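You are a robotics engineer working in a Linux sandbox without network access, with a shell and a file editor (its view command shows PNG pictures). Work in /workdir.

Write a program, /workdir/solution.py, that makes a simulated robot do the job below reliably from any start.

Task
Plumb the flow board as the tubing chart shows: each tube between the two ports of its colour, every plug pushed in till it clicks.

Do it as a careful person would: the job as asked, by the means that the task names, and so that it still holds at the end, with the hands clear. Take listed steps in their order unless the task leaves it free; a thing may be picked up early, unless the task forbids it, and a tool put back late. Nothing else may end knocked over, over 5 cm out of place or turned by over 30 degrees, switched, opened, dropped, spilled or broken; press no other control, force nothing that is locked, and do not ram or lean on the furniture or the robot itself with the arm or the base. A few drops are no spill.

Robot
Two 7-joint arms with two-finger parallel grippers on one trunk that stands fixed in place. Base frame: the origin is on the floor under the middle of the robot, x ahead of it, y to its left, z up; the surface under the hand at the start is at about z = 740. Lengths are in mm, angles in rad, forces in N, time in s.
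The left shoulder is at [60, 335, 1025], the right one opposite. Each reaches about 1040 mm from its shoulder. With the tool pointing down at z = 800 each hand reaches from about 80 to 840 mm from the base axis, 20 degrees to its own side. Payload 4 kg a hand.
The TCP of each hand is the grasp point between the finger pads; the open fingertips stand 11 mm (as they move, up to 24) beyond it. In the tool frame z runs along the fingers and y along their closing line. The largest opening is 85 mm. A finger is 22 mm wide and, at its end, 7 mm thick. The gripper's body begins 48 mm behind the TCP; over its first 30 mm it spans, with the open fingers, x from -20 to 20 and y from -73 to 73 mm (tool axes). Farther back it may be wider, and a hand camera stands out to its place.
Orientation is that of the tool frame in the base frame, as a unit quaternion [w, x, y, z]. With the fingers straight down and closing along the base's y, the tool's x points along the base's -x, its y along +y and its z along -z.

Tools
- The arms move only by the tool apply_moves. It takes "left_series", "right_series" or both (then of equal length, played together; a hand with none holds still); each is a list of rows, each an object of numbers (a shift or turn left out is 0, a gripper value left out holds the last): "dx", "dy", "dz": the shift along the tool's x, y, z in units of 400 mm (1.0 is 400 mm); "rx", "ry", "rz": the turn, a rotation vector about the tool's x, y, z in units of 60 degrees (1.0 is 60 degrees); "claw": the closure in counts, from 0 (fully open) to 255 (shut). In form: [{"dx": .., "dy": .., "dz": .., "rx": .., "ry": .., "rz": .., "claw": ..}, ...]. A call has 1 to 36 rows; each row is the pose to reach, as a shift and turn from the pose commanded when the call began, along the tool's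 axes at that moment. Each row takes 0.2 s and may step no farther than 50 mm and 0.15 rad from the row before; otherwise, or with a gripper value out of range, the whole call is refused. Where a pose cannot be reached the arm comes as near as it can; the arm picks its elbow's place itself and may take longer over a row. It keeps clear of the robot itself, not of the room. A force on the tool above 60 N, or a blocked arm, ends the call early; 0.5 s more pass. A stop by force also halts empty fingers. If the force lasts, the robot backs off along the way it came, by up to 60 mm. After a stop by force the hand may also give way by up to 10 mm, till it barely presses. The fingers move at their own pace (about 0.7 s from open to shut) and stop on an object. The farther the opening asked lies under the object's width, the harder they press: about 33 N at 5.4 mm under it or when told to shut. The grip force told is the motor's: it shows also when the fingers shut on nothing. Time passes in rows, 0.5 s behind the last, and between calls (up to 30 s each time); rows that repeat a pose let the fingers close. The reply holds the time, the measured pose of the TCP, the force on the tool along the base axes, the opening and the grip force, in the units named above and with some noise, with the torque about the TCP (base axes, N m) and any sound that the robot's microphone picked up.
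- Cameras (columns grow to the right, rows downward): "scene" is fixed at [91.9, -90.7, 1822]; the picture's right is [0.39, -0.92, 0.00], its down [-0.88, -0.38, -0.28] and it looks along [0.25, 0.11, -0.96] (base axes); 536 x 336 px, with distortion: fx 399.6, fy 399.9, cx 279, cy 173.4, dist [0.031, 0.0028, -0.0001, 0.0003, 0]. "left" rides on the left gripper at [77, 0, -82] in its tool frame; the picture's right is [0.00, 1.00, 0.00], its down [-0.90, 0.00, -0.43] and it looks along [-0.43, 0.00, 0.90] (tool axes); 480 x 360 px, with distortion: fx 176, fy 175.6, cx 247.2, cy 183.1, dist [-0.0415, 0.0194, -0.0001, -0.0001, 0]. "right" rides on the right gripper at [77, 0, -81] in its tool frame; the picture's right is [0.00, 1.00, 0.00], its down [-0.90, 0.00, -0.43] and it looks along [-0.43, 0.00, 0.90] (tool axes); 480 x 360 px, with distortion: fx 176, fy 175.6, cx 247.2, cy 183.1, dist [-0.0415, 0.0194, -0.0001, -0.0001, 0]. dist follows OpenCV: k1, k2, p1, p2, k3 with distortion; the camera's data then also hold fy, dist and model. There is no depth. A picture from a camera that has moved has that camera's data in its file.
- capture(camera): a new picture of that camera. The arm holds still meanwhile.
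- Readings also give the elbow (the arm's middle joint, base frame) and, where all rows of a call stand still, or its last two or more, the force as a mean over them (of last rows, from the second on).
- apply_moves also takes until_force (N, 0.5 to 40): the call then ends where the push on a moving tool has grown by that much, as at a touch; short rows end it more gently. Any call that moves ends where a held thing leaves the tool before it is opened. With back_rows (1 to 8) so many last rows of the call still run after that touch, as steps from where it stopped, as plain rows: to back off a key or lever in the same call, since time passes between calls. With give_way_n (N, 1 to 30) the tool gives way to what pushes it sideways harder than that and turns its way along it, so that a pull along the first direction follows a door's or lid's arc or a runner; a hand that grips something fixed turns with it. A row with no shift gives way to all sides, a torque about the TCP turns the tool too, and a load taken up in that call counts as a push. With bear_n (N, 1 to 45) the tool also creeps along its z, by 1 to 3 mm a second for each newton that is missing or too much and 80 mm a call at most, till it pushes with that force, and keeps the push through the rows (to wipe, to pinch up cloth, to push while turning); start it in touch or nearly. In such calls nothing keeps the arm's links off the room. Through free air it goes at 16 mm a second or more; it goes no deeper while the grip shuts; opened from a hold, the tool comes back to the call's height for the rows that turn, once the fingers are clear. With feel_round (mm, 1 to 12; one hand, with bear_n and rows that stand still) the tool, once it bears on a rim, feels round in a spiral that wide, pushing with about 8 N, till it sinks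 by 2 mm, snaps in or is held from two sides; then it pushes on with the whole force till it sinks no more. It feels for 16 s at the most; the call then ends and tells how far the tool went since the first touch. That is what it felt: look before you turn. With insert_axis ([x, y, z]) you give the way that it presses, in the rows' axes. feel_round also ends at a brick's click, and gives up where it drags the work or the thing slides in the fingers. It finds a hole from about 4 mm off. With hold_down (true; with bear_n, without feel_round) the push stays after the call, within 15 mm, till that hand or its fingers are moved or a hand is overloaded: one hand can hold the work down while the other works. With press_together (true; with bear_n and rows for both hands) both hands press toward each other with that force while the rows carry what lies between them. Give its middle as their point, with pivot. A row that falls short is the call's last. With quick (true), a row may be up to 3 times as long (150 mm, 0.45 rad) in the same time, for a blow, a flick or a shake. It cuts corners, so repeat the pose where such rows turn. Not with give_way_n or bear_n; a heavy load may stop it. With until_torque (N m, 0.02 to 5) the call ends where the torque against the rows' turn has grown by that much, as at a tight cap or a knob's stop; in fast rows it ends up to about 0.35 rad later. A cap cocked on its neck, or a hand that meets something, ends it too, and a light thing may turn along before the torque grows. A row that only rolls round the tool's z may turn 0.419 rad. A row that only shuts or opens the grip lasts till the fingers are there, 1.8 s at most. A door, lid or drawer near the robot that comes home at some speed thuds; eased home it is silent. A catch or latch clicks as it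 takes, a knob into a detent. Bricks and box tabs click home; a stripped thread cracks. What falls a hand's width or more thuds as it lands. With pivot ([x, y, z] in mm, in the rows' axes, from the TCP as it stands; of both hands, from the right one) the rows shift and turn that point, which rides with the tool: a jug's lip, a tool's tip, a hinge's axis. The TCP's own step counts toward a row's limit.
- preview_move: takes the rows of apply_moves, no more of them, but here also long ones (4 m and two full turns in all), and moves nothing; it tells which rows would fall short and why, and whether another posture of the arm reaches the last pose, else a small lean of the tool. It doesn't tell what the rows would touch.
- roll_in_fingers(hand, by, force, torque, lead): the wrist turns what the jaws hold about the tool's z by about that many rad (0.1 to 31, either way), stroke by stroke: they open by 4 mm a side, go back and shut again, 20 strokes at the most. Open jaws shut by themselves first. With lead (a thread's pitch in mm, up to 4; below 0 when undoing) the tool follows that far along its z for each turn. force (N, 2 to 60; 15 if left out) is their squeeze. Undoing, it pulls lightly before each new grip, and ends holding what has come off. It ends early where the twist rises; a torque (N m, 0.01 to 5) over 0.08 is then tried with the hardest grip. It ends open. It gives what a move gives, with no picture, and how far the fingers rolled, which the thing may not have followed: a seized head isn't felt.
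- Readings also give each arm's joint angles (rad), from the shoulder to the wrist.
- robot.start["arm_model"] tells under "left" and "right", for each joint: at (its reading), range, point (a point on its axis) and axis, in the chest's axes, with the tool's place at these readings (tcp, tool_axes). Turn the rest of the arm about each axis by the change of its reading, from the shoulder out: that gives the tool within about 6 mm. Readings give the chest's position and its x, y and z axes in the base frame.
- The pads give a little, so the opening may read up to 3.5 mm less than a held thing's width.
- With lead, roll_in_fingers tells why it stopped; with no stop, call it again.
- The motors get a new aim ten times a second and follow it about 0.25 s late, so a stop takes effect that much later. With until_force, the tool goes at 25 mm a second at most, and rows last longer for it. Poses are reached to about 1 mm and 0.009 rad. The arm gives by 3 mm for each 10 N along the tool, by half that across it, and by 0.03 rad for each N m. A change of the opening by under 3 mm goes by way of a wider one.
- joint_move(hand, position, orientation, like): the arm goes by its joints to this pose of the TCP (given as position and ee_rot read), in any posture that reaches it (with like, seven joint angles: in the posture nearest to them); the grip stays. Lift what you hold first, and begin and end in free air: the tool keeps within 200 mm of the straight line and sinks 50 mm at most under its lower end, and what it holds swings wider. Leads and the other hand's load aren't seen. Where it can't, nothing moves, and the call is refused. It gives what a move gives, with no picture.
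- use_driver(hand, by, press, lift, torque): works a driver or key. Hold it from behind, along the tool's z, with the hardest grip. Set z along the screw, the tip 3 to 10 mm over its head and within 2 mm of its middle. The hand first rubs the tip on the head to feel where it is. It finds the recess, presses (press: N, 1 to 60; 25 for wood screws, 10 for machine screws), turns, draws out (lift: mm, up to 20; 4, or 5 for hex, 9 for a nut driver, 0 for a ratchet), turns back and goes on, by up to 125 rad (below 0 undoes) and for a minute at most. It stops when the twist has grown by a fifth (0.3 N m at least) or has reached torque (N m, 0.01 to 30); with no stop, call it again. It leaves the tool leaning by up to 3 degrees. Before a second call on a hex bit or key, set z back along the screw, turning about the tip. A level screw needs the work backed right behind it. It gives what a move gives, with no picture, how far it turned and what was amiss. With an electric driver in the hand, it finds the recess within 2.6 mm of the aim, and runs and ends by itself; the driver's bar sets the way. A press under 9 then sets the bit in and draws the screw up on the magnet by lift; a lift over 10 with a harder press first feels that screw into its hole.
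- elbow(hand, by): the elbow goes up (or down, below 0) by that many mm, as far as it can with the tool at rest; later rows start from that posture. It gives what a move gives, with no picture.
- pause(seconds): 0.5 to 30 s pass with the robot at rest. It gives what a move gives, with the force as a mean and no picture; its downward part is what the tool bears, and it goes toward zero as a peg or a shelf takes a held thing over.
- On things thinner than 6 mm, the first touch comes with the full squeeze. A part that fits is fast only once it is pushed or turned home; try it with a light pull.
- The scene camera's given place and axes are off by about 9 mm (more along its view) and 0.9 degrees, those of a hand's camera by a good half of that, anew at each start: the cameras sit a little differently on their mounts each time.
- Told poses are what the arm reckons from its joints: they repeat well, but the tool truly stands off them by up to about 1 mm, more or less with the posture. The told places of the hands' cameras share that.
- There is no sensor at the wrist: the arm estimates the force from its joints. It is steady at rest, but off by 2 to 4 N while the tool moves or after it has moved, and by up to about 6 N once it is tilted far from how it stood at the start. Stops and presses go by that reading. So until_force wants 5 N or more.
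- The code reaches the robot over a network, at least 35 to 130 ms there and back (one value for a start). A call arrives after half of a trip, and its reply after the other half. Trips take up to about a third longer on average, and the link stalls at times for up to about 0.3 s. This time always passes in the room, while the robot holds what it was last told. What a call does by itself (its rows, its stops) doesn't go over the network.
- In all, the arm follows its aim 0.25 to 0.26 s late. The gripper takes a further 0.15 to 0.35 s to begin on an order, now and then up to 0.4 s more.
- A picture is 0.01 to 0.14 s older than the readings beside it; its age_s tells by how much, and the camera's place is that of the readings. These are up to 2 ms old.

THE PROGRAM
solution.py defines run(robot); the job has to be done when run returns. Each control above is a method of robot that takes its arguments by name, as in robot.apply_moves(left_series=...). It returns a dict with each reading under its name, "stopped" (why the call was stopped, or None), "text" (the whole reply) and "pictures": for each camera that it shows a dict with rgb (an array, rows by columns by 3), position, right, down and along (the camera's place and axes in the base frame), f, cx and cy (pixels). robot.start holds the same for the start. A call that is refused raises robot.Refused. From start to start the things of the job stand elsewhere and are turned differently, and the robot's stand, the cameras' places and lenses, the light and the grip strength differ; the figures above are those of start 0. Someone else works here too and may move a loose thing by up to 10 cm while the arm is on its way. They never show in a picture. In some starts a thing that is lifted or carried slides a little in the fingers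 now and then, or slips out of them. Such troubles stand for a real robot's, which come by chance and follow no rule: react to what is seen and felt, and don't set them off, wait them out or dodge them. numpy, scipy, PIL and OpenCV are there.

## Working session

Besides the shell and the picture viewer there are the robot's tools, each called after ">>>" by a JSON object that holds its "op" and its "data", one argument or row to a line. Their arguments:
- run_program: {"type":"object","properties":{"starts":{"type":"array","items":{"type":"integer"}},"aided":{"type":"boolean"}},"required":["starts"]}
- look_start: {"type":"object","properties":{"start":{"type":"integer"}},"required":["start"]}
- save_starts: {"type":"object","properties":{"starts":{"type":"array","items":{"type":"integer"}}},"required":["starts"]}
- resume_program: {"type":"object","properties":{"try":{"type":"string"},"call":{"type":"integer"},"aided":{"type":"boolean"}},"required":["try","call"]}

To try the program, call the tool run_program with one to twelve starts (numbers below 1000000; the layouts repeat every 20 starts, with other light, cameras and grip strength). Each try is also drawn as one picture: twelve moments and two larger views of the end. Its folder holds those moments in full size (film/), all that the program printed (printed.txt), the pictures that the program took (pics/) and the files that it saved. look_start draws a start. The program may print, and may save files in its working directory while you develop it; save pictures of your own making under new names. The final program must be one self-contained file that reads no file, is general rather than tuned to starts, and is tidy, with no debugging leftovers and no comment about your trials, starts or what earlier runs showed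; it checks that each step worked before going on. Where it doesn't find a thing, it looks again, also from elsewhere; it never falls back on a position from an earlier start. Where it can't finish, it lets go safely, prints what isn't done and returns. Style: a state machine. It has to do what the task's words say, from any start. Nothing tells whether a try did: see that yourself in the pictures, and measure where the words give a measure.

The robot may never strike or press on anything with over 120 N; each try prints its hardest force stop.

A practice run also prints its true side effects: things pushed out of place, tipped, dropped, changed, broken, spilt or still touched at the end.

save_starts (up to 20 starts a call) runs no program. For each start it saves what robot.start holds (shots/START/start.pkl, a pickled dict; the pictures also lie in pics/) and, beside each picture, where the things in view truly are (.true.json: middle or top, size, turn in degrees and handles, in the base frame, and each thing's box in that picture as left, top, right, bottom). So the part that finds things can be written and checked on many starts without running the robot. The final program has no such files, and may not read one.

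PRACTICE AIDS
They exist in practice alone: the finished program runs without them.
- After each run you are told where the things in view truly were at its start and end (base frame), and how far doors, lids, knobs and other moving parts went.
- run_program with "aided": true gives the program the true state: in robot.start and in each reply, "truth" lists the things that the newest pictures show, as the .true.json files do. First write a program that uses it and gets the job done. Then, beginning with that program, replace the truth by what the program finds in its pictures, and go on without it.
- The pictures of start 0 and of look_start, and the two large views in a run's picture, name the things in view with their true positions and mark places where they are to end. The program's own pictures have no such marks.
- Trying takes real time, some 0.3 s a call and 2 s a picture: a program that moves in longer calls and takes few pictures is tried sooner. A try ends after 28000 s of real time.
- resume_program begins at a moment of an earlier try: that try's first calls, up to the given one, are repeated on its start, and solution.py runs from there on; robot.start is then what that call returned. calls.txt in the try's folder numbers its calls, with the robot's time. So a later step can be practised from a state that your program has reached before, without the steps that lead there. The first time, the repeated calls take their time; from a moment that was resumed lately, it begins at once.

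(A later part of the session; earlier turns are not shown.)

```bash
cd /workdir && sed -n 1,420p src/d_job.py
```

```text
# ---------------------------------------------------------------- the job

TUBE_ORDER = ("black", "green", "blue", "yellow", "red")
PARK_Z, PARK_ASIDE = 1070.0, 290.0
BENCH_HALF = 590.0
CARRY_STEP, PAIR_STEP = 26.0, 13.0
AJAR, NARROW = 30.0, 23.0
# Ways to take a lying plug: the camera toward its tip (1) or its tube (-1), the hand's lean,
# the plug's place between the pads, and a bonus. The first way leaves the plug ready.
WAYS = [(1, -48, (-1.5, 0, 25), 0.3), (-1, 0, (-2, 0, 19), 0.06), (-1, 25, (0.5, 0, 22), 0.04),
        (1, 0, (2, 0, 19), 0.02), (-1, -25, (-3, 0, 21), 0.0)]
# Where room is short, the fingers go nearer to the tip, nearer to the neck or on the tube, at a cost.
SHIFTS = {0: 0.0, 9: 0.35, -9: 0.5, -30: 0.6}
# A hanging plug is taken at this height, with this place between the pads and this slant.
CATCH_Z, CATCH_POINT, CATCH_SLANT = 975.0, (4.0, 0.0, 20.2), 40.0
PORT_HEADING = 70.0
# How far the arm is asked to go beyond where it is held up; it pushes with about 3 N a mm.
GENTLE, FIRM = 4.5, 8.0
SETBACKS_PER_TUBE = 12


class State(Enum):
    FIND_BOARD = auto()
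    CALIBRATE = auto()
    READ_CHART = auto()
    CHOOSE_TUBE = auto()
    PICK_UP = auto()
    CATCH = auto()
    SWAP = auto()
    PLUG_IN = auto()
    CHECK = auto()
    RECOVER = auto()
    UNPLUG = auto()
    PRESS_AGAIN = auto()
    PUT_DOWN = auto()
    FINISH = auto()
    DONE = auto()


@dataclass
class Grasp:
    plug: Plug
    way: tuple
    shift: float
    merit: float = 0.0

    def pose(self, hand, above=0.0):
        sense, lean, point, _ = self.way
        heading = hand.side * 40 + wrapped(heading_of(sense * self.plug.axis) - hand.side * 40)
        return pose(self.plug.middle + self.shift * self.plug.axis + above * UP, heading, lean, point)


def catch_pose(plug, heading):
    """The pose for taking a plug that points down, with the gripper clear of its tube."""
    ahead, aside, up = plug.axis @ turn(UP, heading)
    roll, tilt = np.degrees([np.arctan2(aside, -up), np.arcsin(-ahead)])
    lean = min(CATCH_SLANT + max(tilt, 0), CATCH_SLANT + tilt + 7, 65)
    return pose(plug.middle, heading, lean, CATCH_POINT, np.clip(roll, -35, 35))


def port_pose(hand, place):
    """The pose at which the held plug stands upright with its tip at a place."""
    return pose(place, hand.side * PORT_HEADING, hand.slant, hand.plug.tip)


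class Job:
    """The state machine: each state is the method of its name, which returns the next state."""

    def __init__(self, robot):
        self.rig = Rig(robot)
        self.hands = self.rig.hands
        self.board = self.chart = self.routes = self.colour = self.failed = None
        self.seated = set()
        self.setbacks = Counter()  # by tube, and by tube and state
        self.pushes = Counter()  # by port
        self.missed = []  # places at which taking a plug has been tried
        self.hang_z = CATCH_Z
        self.pressed_again = False

    def step(self, state):
        try:
            return getattr(self, state.name.lower())()
        except Setback as setback:
            print(f"{state.name.lower()} ({self.colour or 'setting up'}): {setback}")
        self.failed = state
        self.setbacks.update([self.colour, (self.colour, state)])
        return State.RECOVER if self.setbacks[self.colour] < SETBACKS_PER_TUBE + 3 else State.FINISH

    def next_for_tube(self):
        """The state that brings the tube in work on, from how its two plugs are now."""
        seated = len(self.seated.intersection(self.routes[self.colour]))
        held = sum(hand.plug is not None for hand in self.hands)
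        if seated == 2:
            return State.CHOOSE_TUBE
        if seated + sum(hand.ready for hand in self.hands) == 2:
            return State.PLUG_IN
        return State.UNPLUG if seated else (State.PICK_UP, State.CATCH, State.SWAP)[held]

    def parking(self, hand, ahead=0.0, aside=PARK_ASIDE, z=PARK_Z):
        return np.array([self.board.origin[0] + ahead, self.board.origin[1] + hand.side * aside, z])

    def park(self, *hands):
        up = {hand: hand.eased(shifted(hand.pose, UP * max(0, 1000 - hand.position[2]))) for hand in hands}
        self.rig.move(up, {hand: pose(self.parking(hand), 0) for hand in hands})
        for hand in hands:
            if abs(hand.joints[2]) > 0.4:
                self.rig.straighten(hand, self.parking(hand))

    def withdraw(self, hand):
        """Let go, and draw the fingers straight back so that they hook no tube."""
        self.rig.grip(hand, max(hand.width, AJAR))
        if hand.position[2] < 1040:
            away = shifted(hand.pose, -100 * hand.axes[:, 2])
            self.rig.move({hand: away}, {hand: hand.eased(shifted(away, hand.side * 40 * LEFT + 80 * UP))},
                          step=30, touching=True)

    def overviews(self):
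        """Both hands' views of the table, from one pair of places after the other."""
        self.park(*self.hands)
        for ahead, aside, heading in ((0, PARK_ASIDE, 0), (-20, 110, 60), (0, 430, 30), (90, 200, 0)):
            lookouts = {hand: pose(self.parking(hand, ahead, aside), hand.side * heading) for hand in self.hands}
            self.rig.move(lookouts, widths=dict.fromkeys(self.hands, OPEN), hold=2)
            yield {hand: self.rig.look(hand) for hand in self.hands}

    # -- getting to know the place

    def find_board(self):
        rig = self.rig
        guesses = lattice(np.arange(240, 621, 20), np.arange(-300, 301, 20), np.arange(-120, -59, 12))
        for ahead, aside in ((430, 330), (350, 140), (540, 140)):
            views = [View(rig.capture("scene"))] + [rig.look(hand) for hand in self.hands]
            board, quality = find_pattern(views, False, guesses)
            say("board", board.origin, board.yaw, quality)
            rig.move({hand: shifted(hand.pose, UP * (PARK_Z - hand.position[2])) for hand in self.hands})
            if quality > 0.45:
                self.board = board
                return State.CALIBRATE
            rig.move({hand: pose(np.array([ahead, hand.side * aside, PARK_Z]), 0) for hand in self.hands})
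        raise Setback("the board isn't to be seen")

    def calibrate(self):
        for hand in self.hands:
            self.rig.straighten(hand, self.parking(hand))
        for hand in self.hands:
            sightings, colours = [], []
            for heading, lean, distance, aside in ((0, 0, 200, 0), (-50, 0, 130, 0), (35, 25, 110, 0),
                                                   (65, 25, 100, -20), (100, 25, 100, 30), (65, 0, 70, 60)):
                target = self.board.to_base([-hand.side * aside, 0, 0])
                target[2] = TABLE_Z + PORT_TOP
                self.rig.move({hand: pose(target, hand.side * heading, lean, (30, 0, distance))}, hold=2)
                view = self.rig.look(hand)
                seen, _ = find_pattern([view], False, [(*self.board.origin[:2], self.board.yaw)])
                rings = find_rings(view, seen)
                if len(rings) >= 3:
                    sightings.append((view.picture, rings))
                    colours.append(plate_colour(view, seen))
            self.park(hand)
            if len(sightings) < 4:
                raise Setback(f"the {hand.name} camera doesn't see the ports")
            board, mount, error = calibrate(sightings, self.board)
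            say("calibrated", board.origin, board.yaw, mount[:3], np.degrees(mount[3:]), error, len(sightings))
            if error > 0.3:
                raise Setback(f"the {hand.name} camera's views of the ports don't agree")
            grey = np.median(colours, axis=0)
            hand.mount, hand.gains = mount, hand.gains * grey.mean() / grey
            self.board = hand.board = board
        return State.READ_CHART

    def read_chart(self):
        x, y, _ = self.board.origin
        guesses = lattice(x + np.arange(110, 360, 20), y + np.arange(-300, 301, 20), np.arange(-126, -53, 12))
        for aside, hand in itertools.product((0, 130), self.hands):
            self.rig.move({hand: pose(self.parking(hand, 70, aside, 1050), 0, -48)}, hold=1)
            view = self.rig.look(hand)
            self.park(hand)
            self.chart, quality = find_pattern([view], True, guesses)
            self.routes = read_chart(view, self.chart) if quality > 0.5 else None
            say("chart", self.chart.origin, self.chart.yaw, quality, self.routes)
            if self.routes:
                return State.CHOOSE_TUBE
        raise Setback("the chart can't be read")

    def choose_tube(self):
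        """Take the tubes from right to left on the board; one that makes trouble waits for the rest."""
        waiting = [colour for colour in TUBE_ORDER if not self.seated.issuperset(self.routes[colour])
                   and self.setbacks[colour] < SETBACKS_PER_TUBE]
        if not waiting:
            return State.CHECK
        self.colour = min(waiting, key=lambda colour: self.setbacks[colour, State.PICK_UP] // 3)
        return self.next_for_tube()

    # -- taking a tube from where it lies

    def room(self, goal):
        """How many mm, up to 16, the hand keeps from the board and the chart in a pose."""
        points = goal[:3] + hand_points(NARROW) @ tool_axes(*goal[3:]).T
        by_board, by_chart = self.board.to_local(points), self.chart.to_local(points)
        if np.abs(points[:, 1] - self.board.origin[1]).max() > BENCH_HALF:
            return 0
        heights = (np.maximum(board_height(by_board, gap, self.seated), chart_height(by_chart, 2 * gap + 6))
                   for gap in range(0, 16, 2))
        return 2 * sum(np.all(height <= np.maximum(by_board[:, 2], 0)) for height in heights)

    def grasps(self, hand, view, plugs):
        """The grasps on these plugs that have room, the most promising first."""
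        found = []
        for plug, (shift, cost) in itertools.product(plugs, SHIFTS.items()):
            misses = sum(plug.distance(place) < 12 for place in self.missed)
            merit = min(plug.score, 0.7) - cost - 0.5 * crowding(view, plug, shift) - 0.3 * misses
            for way in WAYS:
                grasp = Grasp(plug, way, shift)
                if room := self.room(grasp.pose(hand)):
                    grasp.merit = merit - 0.6 / room + way[3] * (-0.2 if misses % 2 else 0.2 if shift else 1)
                    found.append(grasp)
        say("choices", [(p.middle.round(), p.score.round(2)) for p in plugs], [(g.plug.middle.round(), g.way[:2], g.shift, round(g.merit, 2)) for g in sorted(found, key=lambda grasp: -grasp.merit)[:1]])
        return sorted(found, key=lambda grasp: -grasp.merit)

    def sighted_plugs(self):
        """Places where a plug of the tube in work seems to lie, each with the hand for it."""
        for views in self.overviews():
            sighted = []
            for view in views.values():
                for plug in find_lying(view, self.colour, self.board, self.chart)[:4]:
                    hand = self.hands[int(plug.middle[1] < self.board.origin[1])]
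                    if plug.score > 0.15:
                        sighted += [(grasp.merit + plug.score, hand, plug.middle)
                                    for grasp in self.grasps(hand, view, [plug])[:1]]
            for _, hand, place in sorted(sighted, key=lambda entry: -entry[0])[:2]:
                yield hand, place

    def look_closely(self, hand, place):
        """Go above the best plug near a place; the grasp on it as two near views show it, or None."""
        rig = self.rig
        rig.move({hand: hand.eased(pose(place + 170 * UP, hand.side * 70))}, widths={hand: 60}, hold=1)
        views = [rig.look(hand)]
        plugs = [plug for plug in find_lying(views[0], self.colour, hand.board, self.chart)
                 if plug.distance(place) < 150]
        plugs = [plug for plug in plugs[:3] if plug.score > max(0.25, 0.6 * plugs[0].score)]
        for grasp in self.grasps(hand, views[0], plugs):
            if rig.reaches(hand, grasp.pose(hand, 55), grasp.pose(hand)):
                break
        else:
            return None
        rig.move({hand: grasp.pose(hand, 55)}, hold=1)
        views.append(rig.look(hand))
        flat = fit_plug(views, self.colour, grasp.plug, LYING)
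        propped = find_propped(views, self.colour, grasp.plug)
        say("fit", flat, grasp.way[:2], grasp.shift)
        say("propped", propped)
        grasp.plug = propped if propped and propped.score > flat.score + 0.17 else flat
        grasp.plug.middle[2] = max(grasp.plug.middle[2], hand.board.origin[2] + BODY[2])
        return grasp if grasp.plug.score > 0.38 and self.room(grasp.pose(hand)) else None

    def pick_up(self):
        rig = self.rig
        for hand, place in self.sighted_plugs():
            if grasp := self.look_closely(hand, place):
                break
            self.missed.append(place)
            self.park(hand)
        else:
            raise Setback("no plug of this tube can be got at")
        plug, goal = grasp.plug, grasp.pose(hand)
        self.missed.append(plug.middle)
        goal[3] = hand.heading + wrapped(goal[3] - hand.heading)
        rig.move({hand: shifted(goal, 30 * UP)}, widths={hand: NARROW}, hold=3)
        rig.move({hand: goal}, touching=True, until_force=10)
        rig.take(hand, plug, by_tube=grasp.shift < NECK[0])
        say("held", hand.plug, hand.ready)
        high = pose(plug.middle + 340 * UP - 50 * plug.axis, np.clip(hand.heading, -130, 130))
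        rig.move({hand: shifted(hand.pose, 60 * UP)}, {hand: hand.eased(high)}, step=CARRY_STEP)
        say(rig.look(hand).focal)
        return self.next_for_tube()

    # -- getting both plugs ready

    def catch_place(self, holder):
        return np.array([np.clip(self.board.origin[0] + 20, 385, 430), holder.side * 50, CATCH_Z])

    def hanging_pose(self, hand):
        """The pose at which the held tube arches toward the other hand, down to the catch place."""
        if hand.slant > 0:
            heading, lean, aside = hand.side * 90, np.clip(hand.slant - 27, 12, 30), 42
        else:
            heading, lean, aside = -hand.side * 90, -25, -52
        drop = np.interp(abs(hand.slant - lean), (0, 27, 65, 90), (235, 264, 283, 295))
        return pose(self.catch_place(hand) + aside * level(heading) + drop * UP, heading, lean, hand.plug.middle)

    def wait_till_still(self, hand):
        """A view of the hanging tube at rest."""
        view = self.rig.look(hand)
        for seconds in (0.7, 2.2, 0.7, 4.2, 0.7, 6.2, 0.7, 8.2, 0.7):
            self.rig.call("pause", seconds=seconds)
            before, view = view, self.rig.look(hand)
            if not stirred(before, view, self.colour):
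                break
        return view

    def sight_hanging(self, hand, place):
        """The plug that hangs near a place, and the two views that show it."""
        for headings in hand.side * np.array([(55, 105), (40, 88), (70, 115)]):
            first, second = (pose(place + 70 * level(h), h, CATCH_SLANT, CATCH_POINT) for h in headings)
            self.rig.move({hand: shifted(first, hand.side * 70 * LEFT)}, {hand: first}, widths={hand: OPEN}, hold=3)
            views = [self.wait_till_still(hand)]
            self.rig.move({hand: second}, hold=1)
            views.append(self.rig.look(hand))
            if not self.rig.other(hand).plug:
                raise Setback("the tube slipped from the hand that held it up")
            plug = find_hanging(views, self.colour, place)
            say("hanging", plug, place)
            if plug and plug.score > 0.4 and plug.distance(place) < 60:
                return plug, views
            if plug and plug.score > 0.15:
                place = plug.middle
        raise Setback("the hanging plug isn't to be seen")

    def catch(self):
        rig = self.rig
        holder = next(hand for hand in self.hands if hand.plug)
        hand, high = rig.other(holder), self.hanging_pose(holder)
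        aside = np.clip(holder.position[1] - high[1], -220, 220)
        detour = [{holder: holder.eased(shifted(high, aside * LEFT))}] if abs(aside) > 60 else []
        rig.move(*detour, {holder: high}, step=CARRY_STEP)
        place = self.catch_place(holder)
        for heading in hand.side * np.array([85, 50, 105]):
            plug, views = self.sight_hanging(hand, place)
            goal = catch_pose(plug, heading)
            outside = shifted(goal, 40 * level(heading))
            rig.move({hand: outside}, {hand: goal}, widths={hand: 45}, step=20, hold=1)
            views.append(rig.look(hand))
            now = fit_plug(views[2:], self.colour, plug, SHIFTED)
            across = np.linalg.norm(np.cross(now.middle - plug.middle, unit(plug.middle - views[2].position)))
            say("now", plug, now, across, now.distance(plug.middle))
            if now.score > 0.45 and across < 3 and now.distance(plug.middle) < 9:
                break
            rig.move({hand: outside})
            place = plug.middle
        else:
            raise Setback("the hanging plug doesn't stay between the fingers")
        rig.grip(hand, 26)
        rig.take(hand, sharpen_plug(views, plug, FREE))
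        say("held", hand.plug, hand.ready)
        self.hang_z = plug.middle[2]
        say(rig.look(hand).focal)
        if not hand.ready:
            raise Setback(f"the plug sits askew in the {hand.name} hand")
        return self.next_for_tube()

    def swap(self):
        """The hand with the better hold goes up, and the other lets its plug hang."""
        rig = self.rig
        giver, keeper = sorted(self.hands, key=lambda hand: (hand.ready, hand.on_plug, -hand.position[2]))
        low = np.append(self.catch_place(keeper)[:2], self.hang_z + 55) + giver.side * 55 * LEFT
        lean = np.copysign(35, giver.slant)
        rig.move({keeper: self.hanging_pose(keeper), giver: pose(low, giver.heading, lean, giver.plug.middle)},
                 step=PAIR_STEP)
        rig.grip(giver, 50)
        away = shifted(giver.pose, -50 * giver.axes[:, 2])
        rig.move({giver: away}, {giver: shifted(away, giver.side * 90 * LEFT)}, step=CARRY_STEP)
        return self.next_for_tube()

    # -- plugging in

    def port_of(self, hand):
        """The port of the tube in work that lies on this hand's side."""
        return sorted(self.routes[self.colour], key=PORTS.get)[self.hands.index(hand)]

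    def plug_in(self):
        """The right hand goes first, so that the left one tips the loop away from the free ports."""
        rig = self.rig
        *waiting, hand = [hand for hand in self.hands if hand.ready]
        name = self.port_of(hand)
        port = port_place(hand.board, name)
        legs = [{hand: port_pose(hand, port + height * UP),
                 **{other: port_pose(other, port + (height + 50) * UP + other.side * 160 * LEFT)
                    for other in waiting}} for height in ((150, 25) if waiting else (70, 25))]
        rig.move(*legs, step=PAIR_STEP, hold=1)
        say(rig.look(hand).focal)
        if self.pushes[name]:
            self.sweep(hand, port, hand.heading + (130, 180, 230, 0)[self.pushes[name] % 4])
        self.pushes[name] += 1
        if not self.push_home(hand, port, 5 if self.pushes[name] % 2 else 9):
            rig.nudge(hand, 40 * UP, step=10)
            hand.ready = self.pushes[name] % 2 == 1
            raise Setback(f"the plug didn't click in the port '{name}'")
        self.seated.add(name)
        self.withdraw(hand)
        return self.next_for_tube()

    def sweep(self, hand, port, heading):
        """Brush aside, with the plug's tip, any tube that lies over the port."""
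        way = ((-16, 25), (-16, 3), (22, 3), (0, 8))
        self.rig.move(*({hand: port_pose(hand, port + out * level(heading) + up * UP)} for out, up in way),
                      step=8, touching=True, until_force=12)

    def push_home(self, hand, port, search):
        """Push the plug in; if it misses, feel round for the hole as far as `search`. Did it click?"""
        rig, snaps = self.rig, self.rig.heard["snap"]
        above = {hand: port_pose(hand, port + 3 * UP)}
        for _ in range(2):
            rig.move(above, step=5, hold=1, touching=True, until_force=12)
        say("above", hand.tip - port)
        self.press(hand, port, GENTLE, snaps)
        if rig.heard["snap"] == snaps:
            say(rig.look(hand).focal)
            rig.move({hand: port_pose(hand, port + (max(hand.tip[2] - port[2], 0) + 3) * UP)}, touching=True)
            rig.nudge(hand, 0 * UP, hold=3, bear_n=12, feel_round=search, insert_axis=hand.plug.axis.tolist())
            say("felt", hand.tip - port)
            self.press(hand, port, FIRM, snaps)
        return rig.heard["snap"] > snaps

    def press(self, hand, port, limit, snaps):
        """Push down till one more click is heard or the plug doesn't yield, firmly once its tip is in."""
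        rig, aim = self.rig, hand.position[2]
        while rig.heard["snap"] == snaps and port[2] - hand.tip[2] < 18:
            if hand.position[2] - aim > (FIRM if port[2] - hand.tip[2] > 2.5 else limit):
                break
            rig.nudge(hand, -3.5 * UP, step=2)
```

```bash
cd /workdir && sed -n 420,540p src/d_job.py; cat mk.py; cat lg.sh tl.sh
```

```text
            rig.nudge(hand, -3.5 * UP, step=2)
            aim -= 3.5
            say("press", hand.tip - port, hand.position[2] - aim, hand.force)
        say("pushed", hand.tip - port, rig.heard["snap"] - snaps)
        rig.nudge(hand, max(hand.position[2] - aim - 1, 0) * UP)

    @property
    def unlatched(self):
        """How many of the plugs that count as seated have been heard to pop."""
        return len(self.seated) - self.rig.heard["snap"] + self.rig.heard["pop"]

    def check(self):
        """See that every plug still stands in its port."""
        unseen = {name: colour for colour, names in self.routes.items() for name in self.seated.intersection(names)}
        for views in self.overviews():
            for hand, view in views.items():
                unseen = {name: colour for name, colour in unseen.items()
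                          if not shows_plug(view, colour, seated_plug(hand.board, name))}
            if not unseen:
                return State.PRESS_AGAIN if self.unlatched > 0 and not self.pressed_again else State.FINISH
        print(f"check: no plug is to be seen in {', '.join(unseen)}")
        self.seated -= set(unseen)
        self.setbacks.update(dict.fromkeys(unseen.values(), 3))
        return State.CHOOSE_TUBE

    # -- when something has gone wrong

    def recover(self):
        """Get the empty hands clear, and start afresh where a step keeps failing."""
        if not self.routes:
            return State.FIND_BOARD if self.setbacks[None] < 3 else State.FINISH
        if self.failed is State.CHECK:
            return State.FINISH
        for hand in self.hands:
            if not hand.plug:
                self.withdraw(hand)
                if self.failed is State.RECOVER:
                    self.rig.straighten(hand, self.parking(hand))
                self.park(hand)
        if not any(hand.plug for hand in self.hands):
            return State.CHOOSE_TUBE
        repeated = self.failed in (State.CATCH, State.SWAP) and self.setbacks[self.colour, self.failed] % 2 == 0
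        if repeated or self.setbacks[self.colour] >= SETBACKS_PER_TUBE:
            return State.PUT_DOWN
        return self.next_for_tube()

    def take_seated(self, hand):
        rig, plug = self.rig, seated_plug(hand.board, self.port_of(hand))
        heading = hand.side * (PORT_HEADING + (0, 25, -25)[self.setbacks[self.colour, State.UNPLUG] % 3])
        goal = catch_pose(plug, heading)
        outside = shifted(goal, 30 * level(heading) + 20 * UP)
        rig.move({hand: shifted(outside, 40 * level(heading) + 160 * UP)}, {hand: outside}, widths={hand: AJAR})
        for _ in range(2):
            rig.move({hand: goal}, step=5, touching=True, until_force=12)
        say(rig.look(hand).focal)
        rig.take(hand, plug)

    def unplug(self):
        """Draw the tube's seated plug out again, so that its other plug can be taken anew."""
        rig = self.rig
        hand = next(hand for hand in self.hands if self.port_of(hand) in self.seated)
        other, port = rig.other(hand), port_place(self.board, self.port_of(hand))
        if other.plug:
            rig.move({other: port_pose(other, port + 80 * UP + other.side * 160 * LEFT)}, step=PAIR_STEP)
        self.take_seated(hand)
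        self.seated.remove(self.port_of(hand))
        rig.nudge(hand, 20 * UP, step=4)
        rig.move({holder: shifted(holder.pose, 130 * UP) for holder in self.hands if holder.plug}, step=PAIR_STEP)
        say(rig.look(hand).focal)
        return self.next_for_tube()

    def press_again(self):
        """A plug has popped but still stands in its port: push on one after the other till it clicks."""
        self.pressed_again = True
        for self.colour, hand in itertools.product(reversed(TUBE_ORDER), self.hands):
            if self.unlatched > 0 and self.port_of(hand) in self.seated:
                with contextlib.suppress(Setback):
                    self.take_seated(hand)
                    self.press(hand, port_place(hand.board, self.port_of(hand)), FIRM, self.rig.heard["snap"])
                self.withdraw(hand)
                self.park(hand)
        return State.CHECK

    def put_down(self):
        """Let go of the tube: where it is if one end is seated, else on the table beside the board."""
        rig = self.rig
        holders = sorted((hand for hand in self.hands if hand.plug), key=lambda hand: hand.position[2])
        for hand in holders:
            if hand is holders[-1] and not self.seated.intersection(self.routes[self.colour]):
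                heading = np.copysign(90, hand.heading)
                rig.move({hand: hand.eased(shifted(hand.pose, max(1200 - hand.position[2], 0) * UP))},
                         {hand: hand.eased(pose(self.parking(hand, z=1200), heading))},
                         {hand: pose(self.parking(hand), heading)},
                         {hand: pose(self.parking(hand, aside=430, z=TABLE_Z + 55), heading)}, step=CARRY_STEP)
            self.withdraw(hand)
            self.park(hand)
        return State.CHOOSE_TUBE

    def finish(self):
        for hand in self.hands if self.board else ():
            try:
                self.withdraw(hand)
                self.park(hand)
            except Setback as setback:
                print(f"finish: {setback}")
        undone = [colour for colour in TUBE_ORDER if not (self.routes and self.seated.issuperset(self.routes[colour]))]
        print(f"Not plumbed: {', '.join(undone)}." if undone else "All tubes are plumbed as the chart shows.")
        return State.DONE


def run(robot):
    job = Job(robot)
    state = State.FIND_BOARD
    while state is not State.DONE:
        state = job.step(state)
"""mk.py final | dev [stop-expr] [run call]"""
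import sys,re,pickle,base64
src=''.join(open(f'/workdir/src/{n}.py').read() for n in('a_model','b_vision','c_robot','d_job'))
if sys.argv[1]=='final':
    src=re.sub(r'(?m)^ *say\(.*\n','',src)
else:
    stop=sys.argv[2] if len(sys.argv)>2 else 'False'; res=None
    if len(sys.argv)>3: res=base64.b64encode(pickle.dumps(pickle.load(open(sys.argv[3]+'/snaps.pkl','rb'))[int(sys.argv[4])])).decode()
    src+=open('/workdir/dev/log.py').read()+f'_RESUME={res!r}\n_STOP=lambda job,state: {stop}\n'
compile(src,'solution.py','exec'); open('/workdir/solution.py','w').write(src)
#!/bin/bash
# lg.sh runno pattern width
for r in /workdir/runs/$1_*; do echo "--- $r $(grep -E '^[0-9]+ t' $r/log.txt | tail -1 | cut -d' ' -f1-3)"; grep -E "$2" $r/log.txt | sed -e 's/array(//g; s/np.float64(//g; s/np.float32(//g; s/Plug(middle=//g; s/  */ /g; s/\(\.[0-9][0-9]\)[0-9]*/\1/g' | cut -c1-${3:-200}; done
#!/bin/bash
# tl.sh run nlines [width] [skip-regex] [end line]
sed -e 's/array(//g; s/np.float64(//g; s/np.float32(//g; s/Plug(middle=//g; s/  */ /g; s/\(\.[0-9][0-9]\)[0-9]*/\1/g; s/ q\[[^]]*\]//g; s/ r[0-9]* moves |//' /workdir/runs/$1/log.txt | head -${5:-100000} | grep -vE "${4:-choices|capture|stirred|pause}" | tail -$2 | cut -c1-${3:-170}
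```

```bash
cd /workdir && cat src/b_vision.py
```

```text
# ---------------------------------------------------------------- pictures

GAMMA = 1.6


def ramp(values, low, high):
    return np.clip((values - low) / (high - low), 0, 1)


def likeness(rgb, colour, ground):
    """How much pixels look like a tube colour or like a plug's tan tip, from 0 to 1.

    Black is what is darker than the ground, which is given as a brightness.
    """
    hue, saturation, value = np.moveaxis(cv2.cvtColor(rgb, cv2.COLOR_RGB2HSV), -1, 0)
    if colour == "black":
        return ramp(np.log((ground + 8) / (value + 8)), 0.2, 0.7) * ramp(saturation, 0.55, 0.35)
    if colour == "yellow":  # glare makes yellow paler, but also turns it away from tan
        saturation = saturation + 0.3 * ramp(hue, 42, 50)
    middle, width, pale, full = {
        "red": (0, 14, 0.3, 0.55), "yellow": (51, 11, 0.42, 0.62), "green": (125, 27, 0.2, 0.42),
        "blue": (222, 20, 0.28, 0.52), "tan": (34, 16, 0.12, 0.3)}[colour]
    away = np.abs(wrapped(hue - middle))
    return ramp(away, width + 10, width) * ramp(saturation, pale, full) * ramp(value, 12, 28)


class Camera:
    """The camera of a picture; `mount` is its shift and turn (rad) from its told place."""

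    def __init__(self, picture, mount=np.zeros(6)):
        axes = np.column_stack([picture[key] for key in ("right", "down", "along")])
        self.picture = picture
        self.position = picture["position"] + axes @ mount[:3]
        self.axes = axes @ Rotation.from_rotvec(mount[3:]).as_matrix()
        self.focal = picture["f"]

    def project(self, points):
        picture = self.picture
        local = (points - self.position) @ self.axes
        depth = np.maximum(local[..., 2], 1.0)
        x, y = np.clip(local[..., 0] / depth, -3, 3), np.clip(local[..., 1] / depth, -3, 3)
        k1, k2, p1, p2, k3 = picture.get("dist", np.zeros(5))
        r2 = x * x + y * y
        radial = 1 + r2 * (k1 + r2 * (k2 + r2 * k3))
        column = x * radial + 2 * p1 * x * y + p2 * (r2 + 2 * x * x)
        row = y * radial + 2 * p2 * x * y + p1 * (r2 + 2 * y * y)
        return np.stack([column * self.focal + picture["cx"],
                         row * picture.get("fy", self.focal) + picture["cy"]], axis=-1)


class View(Camera):
    """A picture that is looked up by points in the room. `hand` is (TCP, tool axes, opening)."""

    def __init__(self, picture, mount=np.zeros(6), gains=np.ones(3), hand=None):
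        super().__init__(picture, mount)
        self.rgb = (picture["rgb"] * gains).astype(np.float32)
        self.free = np.ones(self.rgb.shape[:2], np.float32)
        if hand is not None:
            self._hide_fingers(*hand)
        self._layers = {}

    def _hide_fingers(self, position, axes, width):
        corners = [self.project(position + lattice(*box) @ axes.T) for box in finger_boxes(width)]
        for pad, *links in (corners[:4], corners[4:]):
            for outline in (pad, np.vstack(links[:2]), links[2]):
                cv2.fillConvexPoly(self.free, cv2.convexHull(np.rint(outline).astype(np.int32)), 0)

    def sample(self, image, points):
        """The image's values at points in the room, 0 outside the picture."""
        return self.read(image, self.project(points))

    @staticmethod
    def read(image, pixels, method=cv2.INTER_LINEAR):
        flat = pixels.reshape(-1, 2).astype(np.float32)
        block = np.resize(flat, (len(flat) // 1024 + 1, 1024, 2))
        values = cv2.remap(image, block, None, method).reshape(-1, *image.shape[2:])
        return values[:len(flat)].reshape(pixels.shape[:-1] + image.shape[2:])

    def layers(self, colour, distance):
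        """Likeness to the colour, likeness to a plug's tip, and visibility, for plugs this far away."""
        width = 2 * BODY[2] * self.focal / max(distance, 100)
        size = 7 + 6 * int(width / 4)
        if (colour, size) not in self._layers:
            smooth = cv2.GaussianBlur(self.rgb, (0, 0), 0.6)
            ground = cv2.morphologyEx(smooth.max(axis=2), cv2.MORPH_CLOSE,
                                      cv2.getStructuringElement(cv2.MORPH_ELLIPSE, (size, size)))
            maps = [likeness(smooth, name, ground) * self.free for name in (colour, "tan")]
            self._layers[colour, size] = np.dstack(maps + [self.free]).astype(np.float32)
        return self._layers[colour, size]

    def shows(self, colour, points):
        """The layers' values at points in the room."""
        distance = np.linalg.norm(points.reshape(-1, 3)[::20] - self.position, axis=1).min()
        return self.sample(self.layers(colour, distance), points)


# ---------------------------------------------------------------- board and chart

def shades(rgb):
    """Brightness and two colour contrasts, on a log scale."""
    mix = np.array([[0.33, 1.2, 0.5], [0.33, -1.2, 0.5], [0.33, 0.0, -1.0]], np.float32)
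    return np.log(np.asarray(rgb, np.float32) + 15) @ mix


def pattern(chart):
    """Points on the board, or on its drawing, with their shades."""
    uv = lattice(np.arange(-168.0, 169, 12), np.arange(-92.0, 93, 11))
    uv = uv[np.linalg.norm(uv[:, None] - np.array(list(PORTS.values())), axis=2).min(axis=1) > 10]
    rgb = np.tile(PAPER_RGB if chart else PLATE_RGB, (len(uv), 1))
    for middle, half, radius, _, real, drawn in BLOCKS:
        rgb[outline_gap(uv, middle, half, radius) < 0] = drawn if chart else real
    if chart:
        return on_chart(uv), shades(rgb)
    height = board_height(uv)
    unshaded = height == board_height(uv, margin=8)
    return np.column_stack([uv, height])[unshaded], shades(rgb)[unshaded]


def find_pattern(views, chart, guesses):
    """The frame, near one of the guesses (x, y, yaw), in which the pattern fits the views best."""
    points, wanted = pattern(chart)
    images = [np.dstack([shades(cv2.GaussianBlur(v.rgb, (0, 0), 1.5)), v.free]) for v in views]

    def score(places, stride=1):
        local, model = points[::stride], wanted[::stride]
        world = (places[:, None, :3] + local[:, :1] * level(places[:, 3:])
                 + local[:, 1:2] * level(places[:, 3:] + 90) + local[:, 2:] * UP)
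        total, weight = 0.0, 0.0
        for view, image in zip(views, images):
            seen = view.sample(image, world)
            free = seen[..., 3:] > 0.99
            count = free.sum(axis=1, keepdims=True) + 1e-6
            a, b = ((x - (x * free).sum(axis=1, keepdims=True) / count) * free
                    for x in (seen[..., :3], model))
            norm = np.sqrt((a * a).sum(axis=(1, 2)) * (b * b).sum(axis=(1, 2))) + 1e-6
            share = (count.ravel() / len(local)) ** 2
            total, weight = total + share * (a * b).sum(axis=(1, 2)) / norm, weight + share
        return total / np.maximum(weight, 0.7)

    places = np.insert(np.asarray(guesses, float), 2, TABLE_Z, axis=1)
    rough = np.concatenate([score(part, 3) for part in np.array_split(places, len(places) // 1500 + 1)])
    fits = [climb(score, place, (10, 10, 6, 4), 8, 100) for place in places[np.argsort(-rough)[:4]]]
    best, quality = max(fits, key=lambda fit: fit[1])
    return Frame(*best), quality


def peak(scores):
    """Row and column of an array's maximum, to a fraction of a cell; None on its rim."""
    row, column = np.unravel_index(scores.argmax(), scores.shape)
    if not (0 < row < scores.shape[0] - 1 and 0 < column < scores.shape[1] - 1):
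        return None
    lines = (scores[row - 1:row + 2, column], scores[row, column - 1:column + 2])
    return np.array([row, column]) + [(a - c) / (2 * (a - 2 * b + c) - 1e-9) for a, b, c in lines]


def find_rings(view, board, reach=6.0, cell=0.4):
    """The pixels at the middles of the port rings that the view shows whole."""
    steps = cell * np.arange(-round((11.6 + reach) / cell), round((11.6 + reach) / cell) + 1)
    patch = lattice(steps, steps, [0.0]).reshape(len(steps), len(steps), 3)
    rim = round(reach / cell)
    radius = np.linalg.norm(patch, axis=2)[rim:-rim, rim:-rim]
    ring = ((radius < RING_RADIUS) - 0.6 * (radius < HOLE_RADIUS)).astype(np.float32)
    ring = cv2.GaussianBlur(ring, (0, 0), 2)
    found = {}
    for name in RINGED_PORTS:
        middle = port_place(board, name)
        if view.sample(view.free, middle + patch[rim:-rim, rim:-rim]).min() < 1:
            continue
        grey = view.sample(view.rgb, middle + patch).mean(axis=2)
        scores = cv2.matchTemplate(grey, ring, cv2.TM_CCOEFF_NORMED)
        best = peak(scores)
        if best is not None and scores.max() > 0.8:
            found[name] = view.project(middle + np.append((best - rim) * cell, 0))
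    return found


def calibrate(sightings, board):
    """Fit the board's frame and a camera's mount to (picture, rings) pairs; also the error in px."""
    def misses(x):
        frame, parts = Frame(*x[:4]), []
        for (picture, rings), wobble in zip(sightings, x[10:].reshape(-1, 6)):
            places = np.array([port_place(frame, name) for name in rings])
            parts.append(Camera(picture, x[4:10] + wobble).project(places) - list(rings.values()))
        return np.concatenate(parts).ravel()

    leeway = np.array([1e3, 1e3, 3, 1e3] + [10] * 3 + [0.015] * 3
                      + ([0.3] * 3 + [0.0007] * 3) * len(sightings))
    start = np.zeros(len(leeway))
    start[:4] = *board.origin[:2], TABLE_Z, board.yaw
    fit = start
    for loss in ("linear", "soft_l1"):
        fit = least_squares(lambda x: np.append(misses(x) / 0.15, (x - start) / leeway), fit,
                            loss=loss, f_scale=2.0, x_scale="jac").x
    return Frame(*fit[:4]), fit[4:10], np.median(np.abs(misses(fit)))


def plate_colour(view, board):
    """The colour in which the view shows the board's grey plate."""
    points, _ = pattern(chart=False)
    places = board.to_base(points[points[:, 2] == PLATE_TOP])
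    return np.median(view.sample(view.rgb, places)[view.sample(view.free, places) == 1], axis=0)


def read_chart(view, chart):
    """The two ports of each colour, or None where the view doesn't show that beyond doubt."""
    spot = lattice([-3.0, 0, 3], [-3.0, 0, 3])
    paper = view.sample(view.rgb, chart.to_base(pattern(chart=True)[0]))
    white = np.percentile(paper, 70, axis=0).astype(np.float32)
    routes = {colour: [] for colour in COLOURS}
    for name, uv in PORTS.items():
        places = chart.to_base(on_chart(uv + spot))
        rgb = view.sample(view.rgb, places[None]) * 200 / white
        votes = {colour: np.median(likeness(rgb, colour, 130)) for colour in COLOURS}
        colour = max(votes, key=votes.get)
        if votes[colour] < 0.3 or view.sample(view.free, places).min() < 1:
            return None
        routes[colour].append(name)
    return routes if all(len(names) == 2 for names in routes.values()) else None


# ---------------------------------------------------------------- plugs

def outline_points(camera, middles, axes, marks):
    """Points on the outlines of plugs as a camera sees them.

    A mark is (along the axis, sideways, bulge of an end face, shift along the axis's image).
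    """
    ray = unit(middles - camera.position)
    side = unit(np.cross(axes, ray))
    forward = np.cross(ray, side)
    along, sideways, bulge, shift = (marks[:, k, None] for k in range(4))
    centres = middles[:, None] + along * axes[:, None]
    slant = ((centres - camera.position) * axes[:, None]).sum(axis=2, keepdims=True)
    rim = np.cross(axes, side)[:, None] * np.sign(slant)
    return centres + sideways * side[:, None] + bulge * rim + shift * forward[:, None]


# How far the middle and the axis of a plug may be from a guess.
LYING, FREE = (2, 2, 0.2, 0.15, 0.15, 0.004), (2.5, 2.5, 2.5, 0.12, 0.12, 0.12)
SHIFTED = (5, 5, 2, 0.008, 0.008, 0.008)
PLUG_ZONES = {
    "body": np.vstack([lattice([-11, -5, 1, 7], [-5, 0, 5], [0], [0]),
                       lattice([BODY[0]], [-3, 3], [-6], [2]), lattice([BODY[1]], [-4.5, 4.5], [5], [-2])]),
    "left": lattice([-11, -5, 1, 7], [-9.5], [0], [0]),
    "right": lattice([-11, -5, 1, 7], [9.5], [0], [0]),
    "front": lattice([BODY[1]], [-6, 6], [4], [3]),
    "back": lattice([BODY[0]], [-6.5, 6.5], [-3], [-3.5]),
    "neck": lattice([-16, -19, -24], [0], [0], [0]),
    "tip": lattice([15, 18], [0], [0], [0]),
}


def plug_scores(view, colour, middles, axes):
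    """How well plugs at these places explain the view: 1 at best, near 0 for nothing there."""
    marks = np.vstack(list(PLUG_ZONES.values()))
    seen = view.shows(colour, outline_points(view, middles, axes, marks))
    ends = np.cumsum([len(zone) for zone in PLUG_ZONES.values()])[:-1]
    body, left, right, front, back, neck, tip = (z.mean(axis=1) for z in np.split(seen, ends, axis=1))
    around = np.array([z[:, 0] + 0.4 * (1 - z[:, 2]) for z in (left, right, front, back)])
    ground = 0.6 * around.mean(axis=0) + 0.4 * around.max(axis=0)
    ends_match = 0.15 * (neck[:, 0] - tip[:, 0]) + 0.15 * tip[:, 1] * body[:, 0]
    return 0.7 * (body[:, 0] - ground) + ends_match


def edge_marks():
    """Marks on a plug's outline, and the same marks 1 mm farther out."""
    sides = [(s, BODY[2]) for s in np.arange(-12.0, 9, 2)] + [(s, TIP[2]) for s in (14, 15.5, 17, 18)]
    sides += [(s, NECK[2]) for s in (-18.5, -17)] + [(s, TUBE_RADIUS) for s in (-23, -25)]
    marks = [((s, sign * r, 0, 0), (0, sign, 0, 0)) for s, r in sides for sign in (-1, 1)]
    for s, radius, offsets in ((BODY[0], BODY[2], (5.2,)), (BODY[1], BODY[2], (4, 5.2)),
                               (TIP[1], TIP[2] - 0.5, (0.6,))):
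        for offset, sign in itertools.product(offsets, (-1, 1)):
            bulge = np.sign(s) * np.sqrt(radius ** 2 - offset ** 2)
            marks.append(((s, sign * offset, bulge, 0), (0, 0, 0, np.sign(s))))
    inner, outward = np.array(marks).transpose(1, 0, 2)
    return inner, inner + outward


def find_edges(view, plug, reach):
    """Pixels on the edges next to a plug's outline, their normals and their weights."""
    inner, outer = (view.project(outline_points(view, plug.middle[None], plug.axis[None], marks)[0])
                    for marks in edge_marks())
    normals = unit(outer - inner)
    steps = np.arange(-4, 4.01, 0.125)
    lines = inner[:, None] + steps[:, None] * normals[:, None]
    light = np.abs(view.read(view.rgb ** GAMMA, lines, cv2.INTER_CUBIC))
    grain = 3.0 * (light.mean(axis=(1, 2))[:, None] + 1) ** 0.7
    light += 1.2 * (light - light.mean(axis=2, keepdims=True))  # colour counts more than shade
    slope = np.linalg.norm(light[:, 12:] - light[:, :-12], axis=2) / grain
    steps = steps[6:-6]
    crests = slope * (slope == maximum_filter(slope, size=(1, 7)))
    best = (crests * np.exp(-0.5 * (steps / reach) ** 2)).argmax(axis=1)
    weights = ramp(slope[np.arange(len(best)), best], 0.3, 2.0) * (np.abs(steps[best]) < steps[-1])
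    weights *= view.read(view.free, lines).min(axis=1)
    return inner + steps[best, None] * normals, normals, weights


def sharpen_plug(views, plug, leeway):
    """Fit a plug's outline to the edges in the views; its score is the share of edges that fit."""
    marks, _ = edge_marks()
    start = fit = np.append(plug.middle, plug.axis)

    def misses(x):
        outlines = (v.project(outline_points(v, x[None, :3], unit(x[None, 3:]), marks)[0]) for v in views)
        return np.concatenate([((outline - pixels) * normals).sum(axis=1)
                               for outline, (pixels, normals, _) in zip(outlines, edges)])

    for reach in (2.0, 1.3, 1.0):
        edges = [find_edges(view, Plug(fit[:3], unit(fit[3:])), reach) for view in views]
        weights = np.concatenate([edge[2] for edge in edges])
        fit = least_squares(lambda x: np.append(misses(x) * weights, 0.2 * (x - start) / leeway),
                            fit, loss="cauchy", f_scale=0.4 * reach).x
    return Plug(fit[:3], unit(fit[3:]), np.mean((np.abs(misses(fit)) < 0.8) & (weights > 0.2)))


def fit_plug(views, colour, guess, leeway, usual_axis=None):
    """The plug near a guess that fits the views' colours and edges best.

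    `leeway` tells how far its middle and its axis may be from the guess. As glare can hide
    the colour of one side, the edges are also tried all round with the `usual_axis`.
    """
    def score(x):
        size = np.linalg.norm(x[:, 3:], axis=1)
        scores = [plug_scores(view, colour, x[:, :3], unit(x[:, 3:])) for view in views]
        return np.mean(scores, axis=0) - 0.1 * (size - 1) ** 2

    best, by_colour = climb(score, np.append(guess.middle, guess.axis), leeway)
    starts = [Plug(best[:3], unit(best[3:])), Plug(best[:3], guess.axis), guess]
    if usual_axis is not None:
        starts += [Plug(best[:3] + shift, usual_axis) for shift in lattice([-3, 0, 3], [-3, 0, 3], [0])]
    plug = max((sharpen_plug(views, start, leeway) for start in starts), key=lambda plug: plug.score)
    return Plug(plug.middle, plug.axis, np.sqrt(max(by_colour, 0)) * plug.score ** 2)


def distinct(plugs):
    """The plugs, best first, without those that lie on a better one."""
    kept = []
    for plug in sorted(plugs, key=lambda plug: -plug.score):
        if all(np.linalg.norm(plug.middle - better.middle) > 17 for better in kept):
            kept.append(plug)
    return kept


def search_plugs(views, colour, places, axes, leeway, count):
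    """The best few plugs that lie apart, starting from all pairs of these places and axes."""
    shown = np.min([view.shows(colour, places)[:, 0] for view in views], axis=0)
    places = places[shown > 0.2]
    if not len(places):
        return []
    scores = np.array([np.mean([plug_scores(view, colour, places, np.tile(axis, (len(places), 1)))
                                for view in views], axis=0) for axis in axes])
    plugs = []
    for _ in range(count):
        if scores.max() < 0.1:
            break
        axis, place = np.unravel_index(scores.argmax(), scores.shape)
        senses = (1, -1) if abs(axes[axis, 2]) < 0.6 else (1,)
        plugs += [fit_plug(views, colour, Plug(places[place], sense * axes[axis]), leeway) for sense in senses]
        scores[:, np.linalg.norm(places - places[place], axis=1) < 20] = 0
    return distinct(plugs)


def find_lying(view, colour, board, chart):
    """Plugs of a colour that seem to lie flat on the table or on the board."""
    local = lattice(np.arange(-620.0, 720, 4), np.arange(-140.0, 420, 4), [0.0])
    local[:, 2] = board_height(local, margin=3) + BODY[2]
    places = board.to_base(local)
    for share in (0.0, 0.15, 0.3, 0.5):
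        sight = chart.to_local(places + share * (view.position - places))
        places = places[np.maximum(sight[:, 2], 0) >= chart_height(sight, margin=0)]
    axes = level(np.arange(0.0, 360, 20))
    return search_plugs([view], colour, places, axes, LYING, count=10)


def find_propped(views, colour, seen):
    """The plug that only seems to lie flat in the first view, or None."""
    ray = unit(seen.middle - views[0].position)
    places = seen.middle + np.outer(np.arange(-70, 50, 2), ray)
    axes = unit(seen.axis + np.outer(np.linspace(-1.2, 1.2, 9), ray))
    return next(iter(search_plugs(views, colour, places, axes, FREE, count=2)), None)


def crowding(view, plug, along):
    """From 0 to 1, how much of the tubes lies where the fingers would come down beside a plug."""
    spots = lattice(along + np.arange(-14.0, 13, 1.5), np.r_[-22:-11:1.5, 11.5:23:1.5], [-3.0])
    places = plug.middle + spots @ turn(UP, heading_of(plug.axis)).T
    return max(np.percentile(view.shows(colour, places)[:, 0], (80, 97)).mean() for colour in COLOURS)


def stirred(before, after, colour):
    """Whether something of this colour has moved between two pictures from one place."""
    change = cv2.blur((after.layers(colour, 170) - before.layers(colour, 170))[..., 0], (2, 5))
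    say("stirred", np.sum(np.abs(change) > 0.45))
    return np.sum(np.abs(change) > 0.45) > 12


def find_hanging(views, colour, near):
    """The plug that hangs tip down somewhere near a place, or None."""
    places = near + lattice(np.arange(-80.0, 81, 3.5), np.arange(-130.0, 131, 3.5), np.arange(-55.0, 66, 4))
    places = places[np.linalg.norm(places - views[-1].position, axis=1) > 110]
    axes = unit(lattice(*[[-0.9, -0.35, 0, 0.35, 0.9]] * 2, [-1.0]))
    plugs = search_plugs(views, colour, places, axes, FREE, count=4)
    plugs += [fit_plug(views, colour, plug, FREE, -UP) for plug in plugs[:2]]
    return next(iter(distinct(plugs)), None)


def shows_plug(view, colour, plug):
    return plug_scores(view, colour, plug.middle[None], plug.axis[None])[0] > 0.2
```

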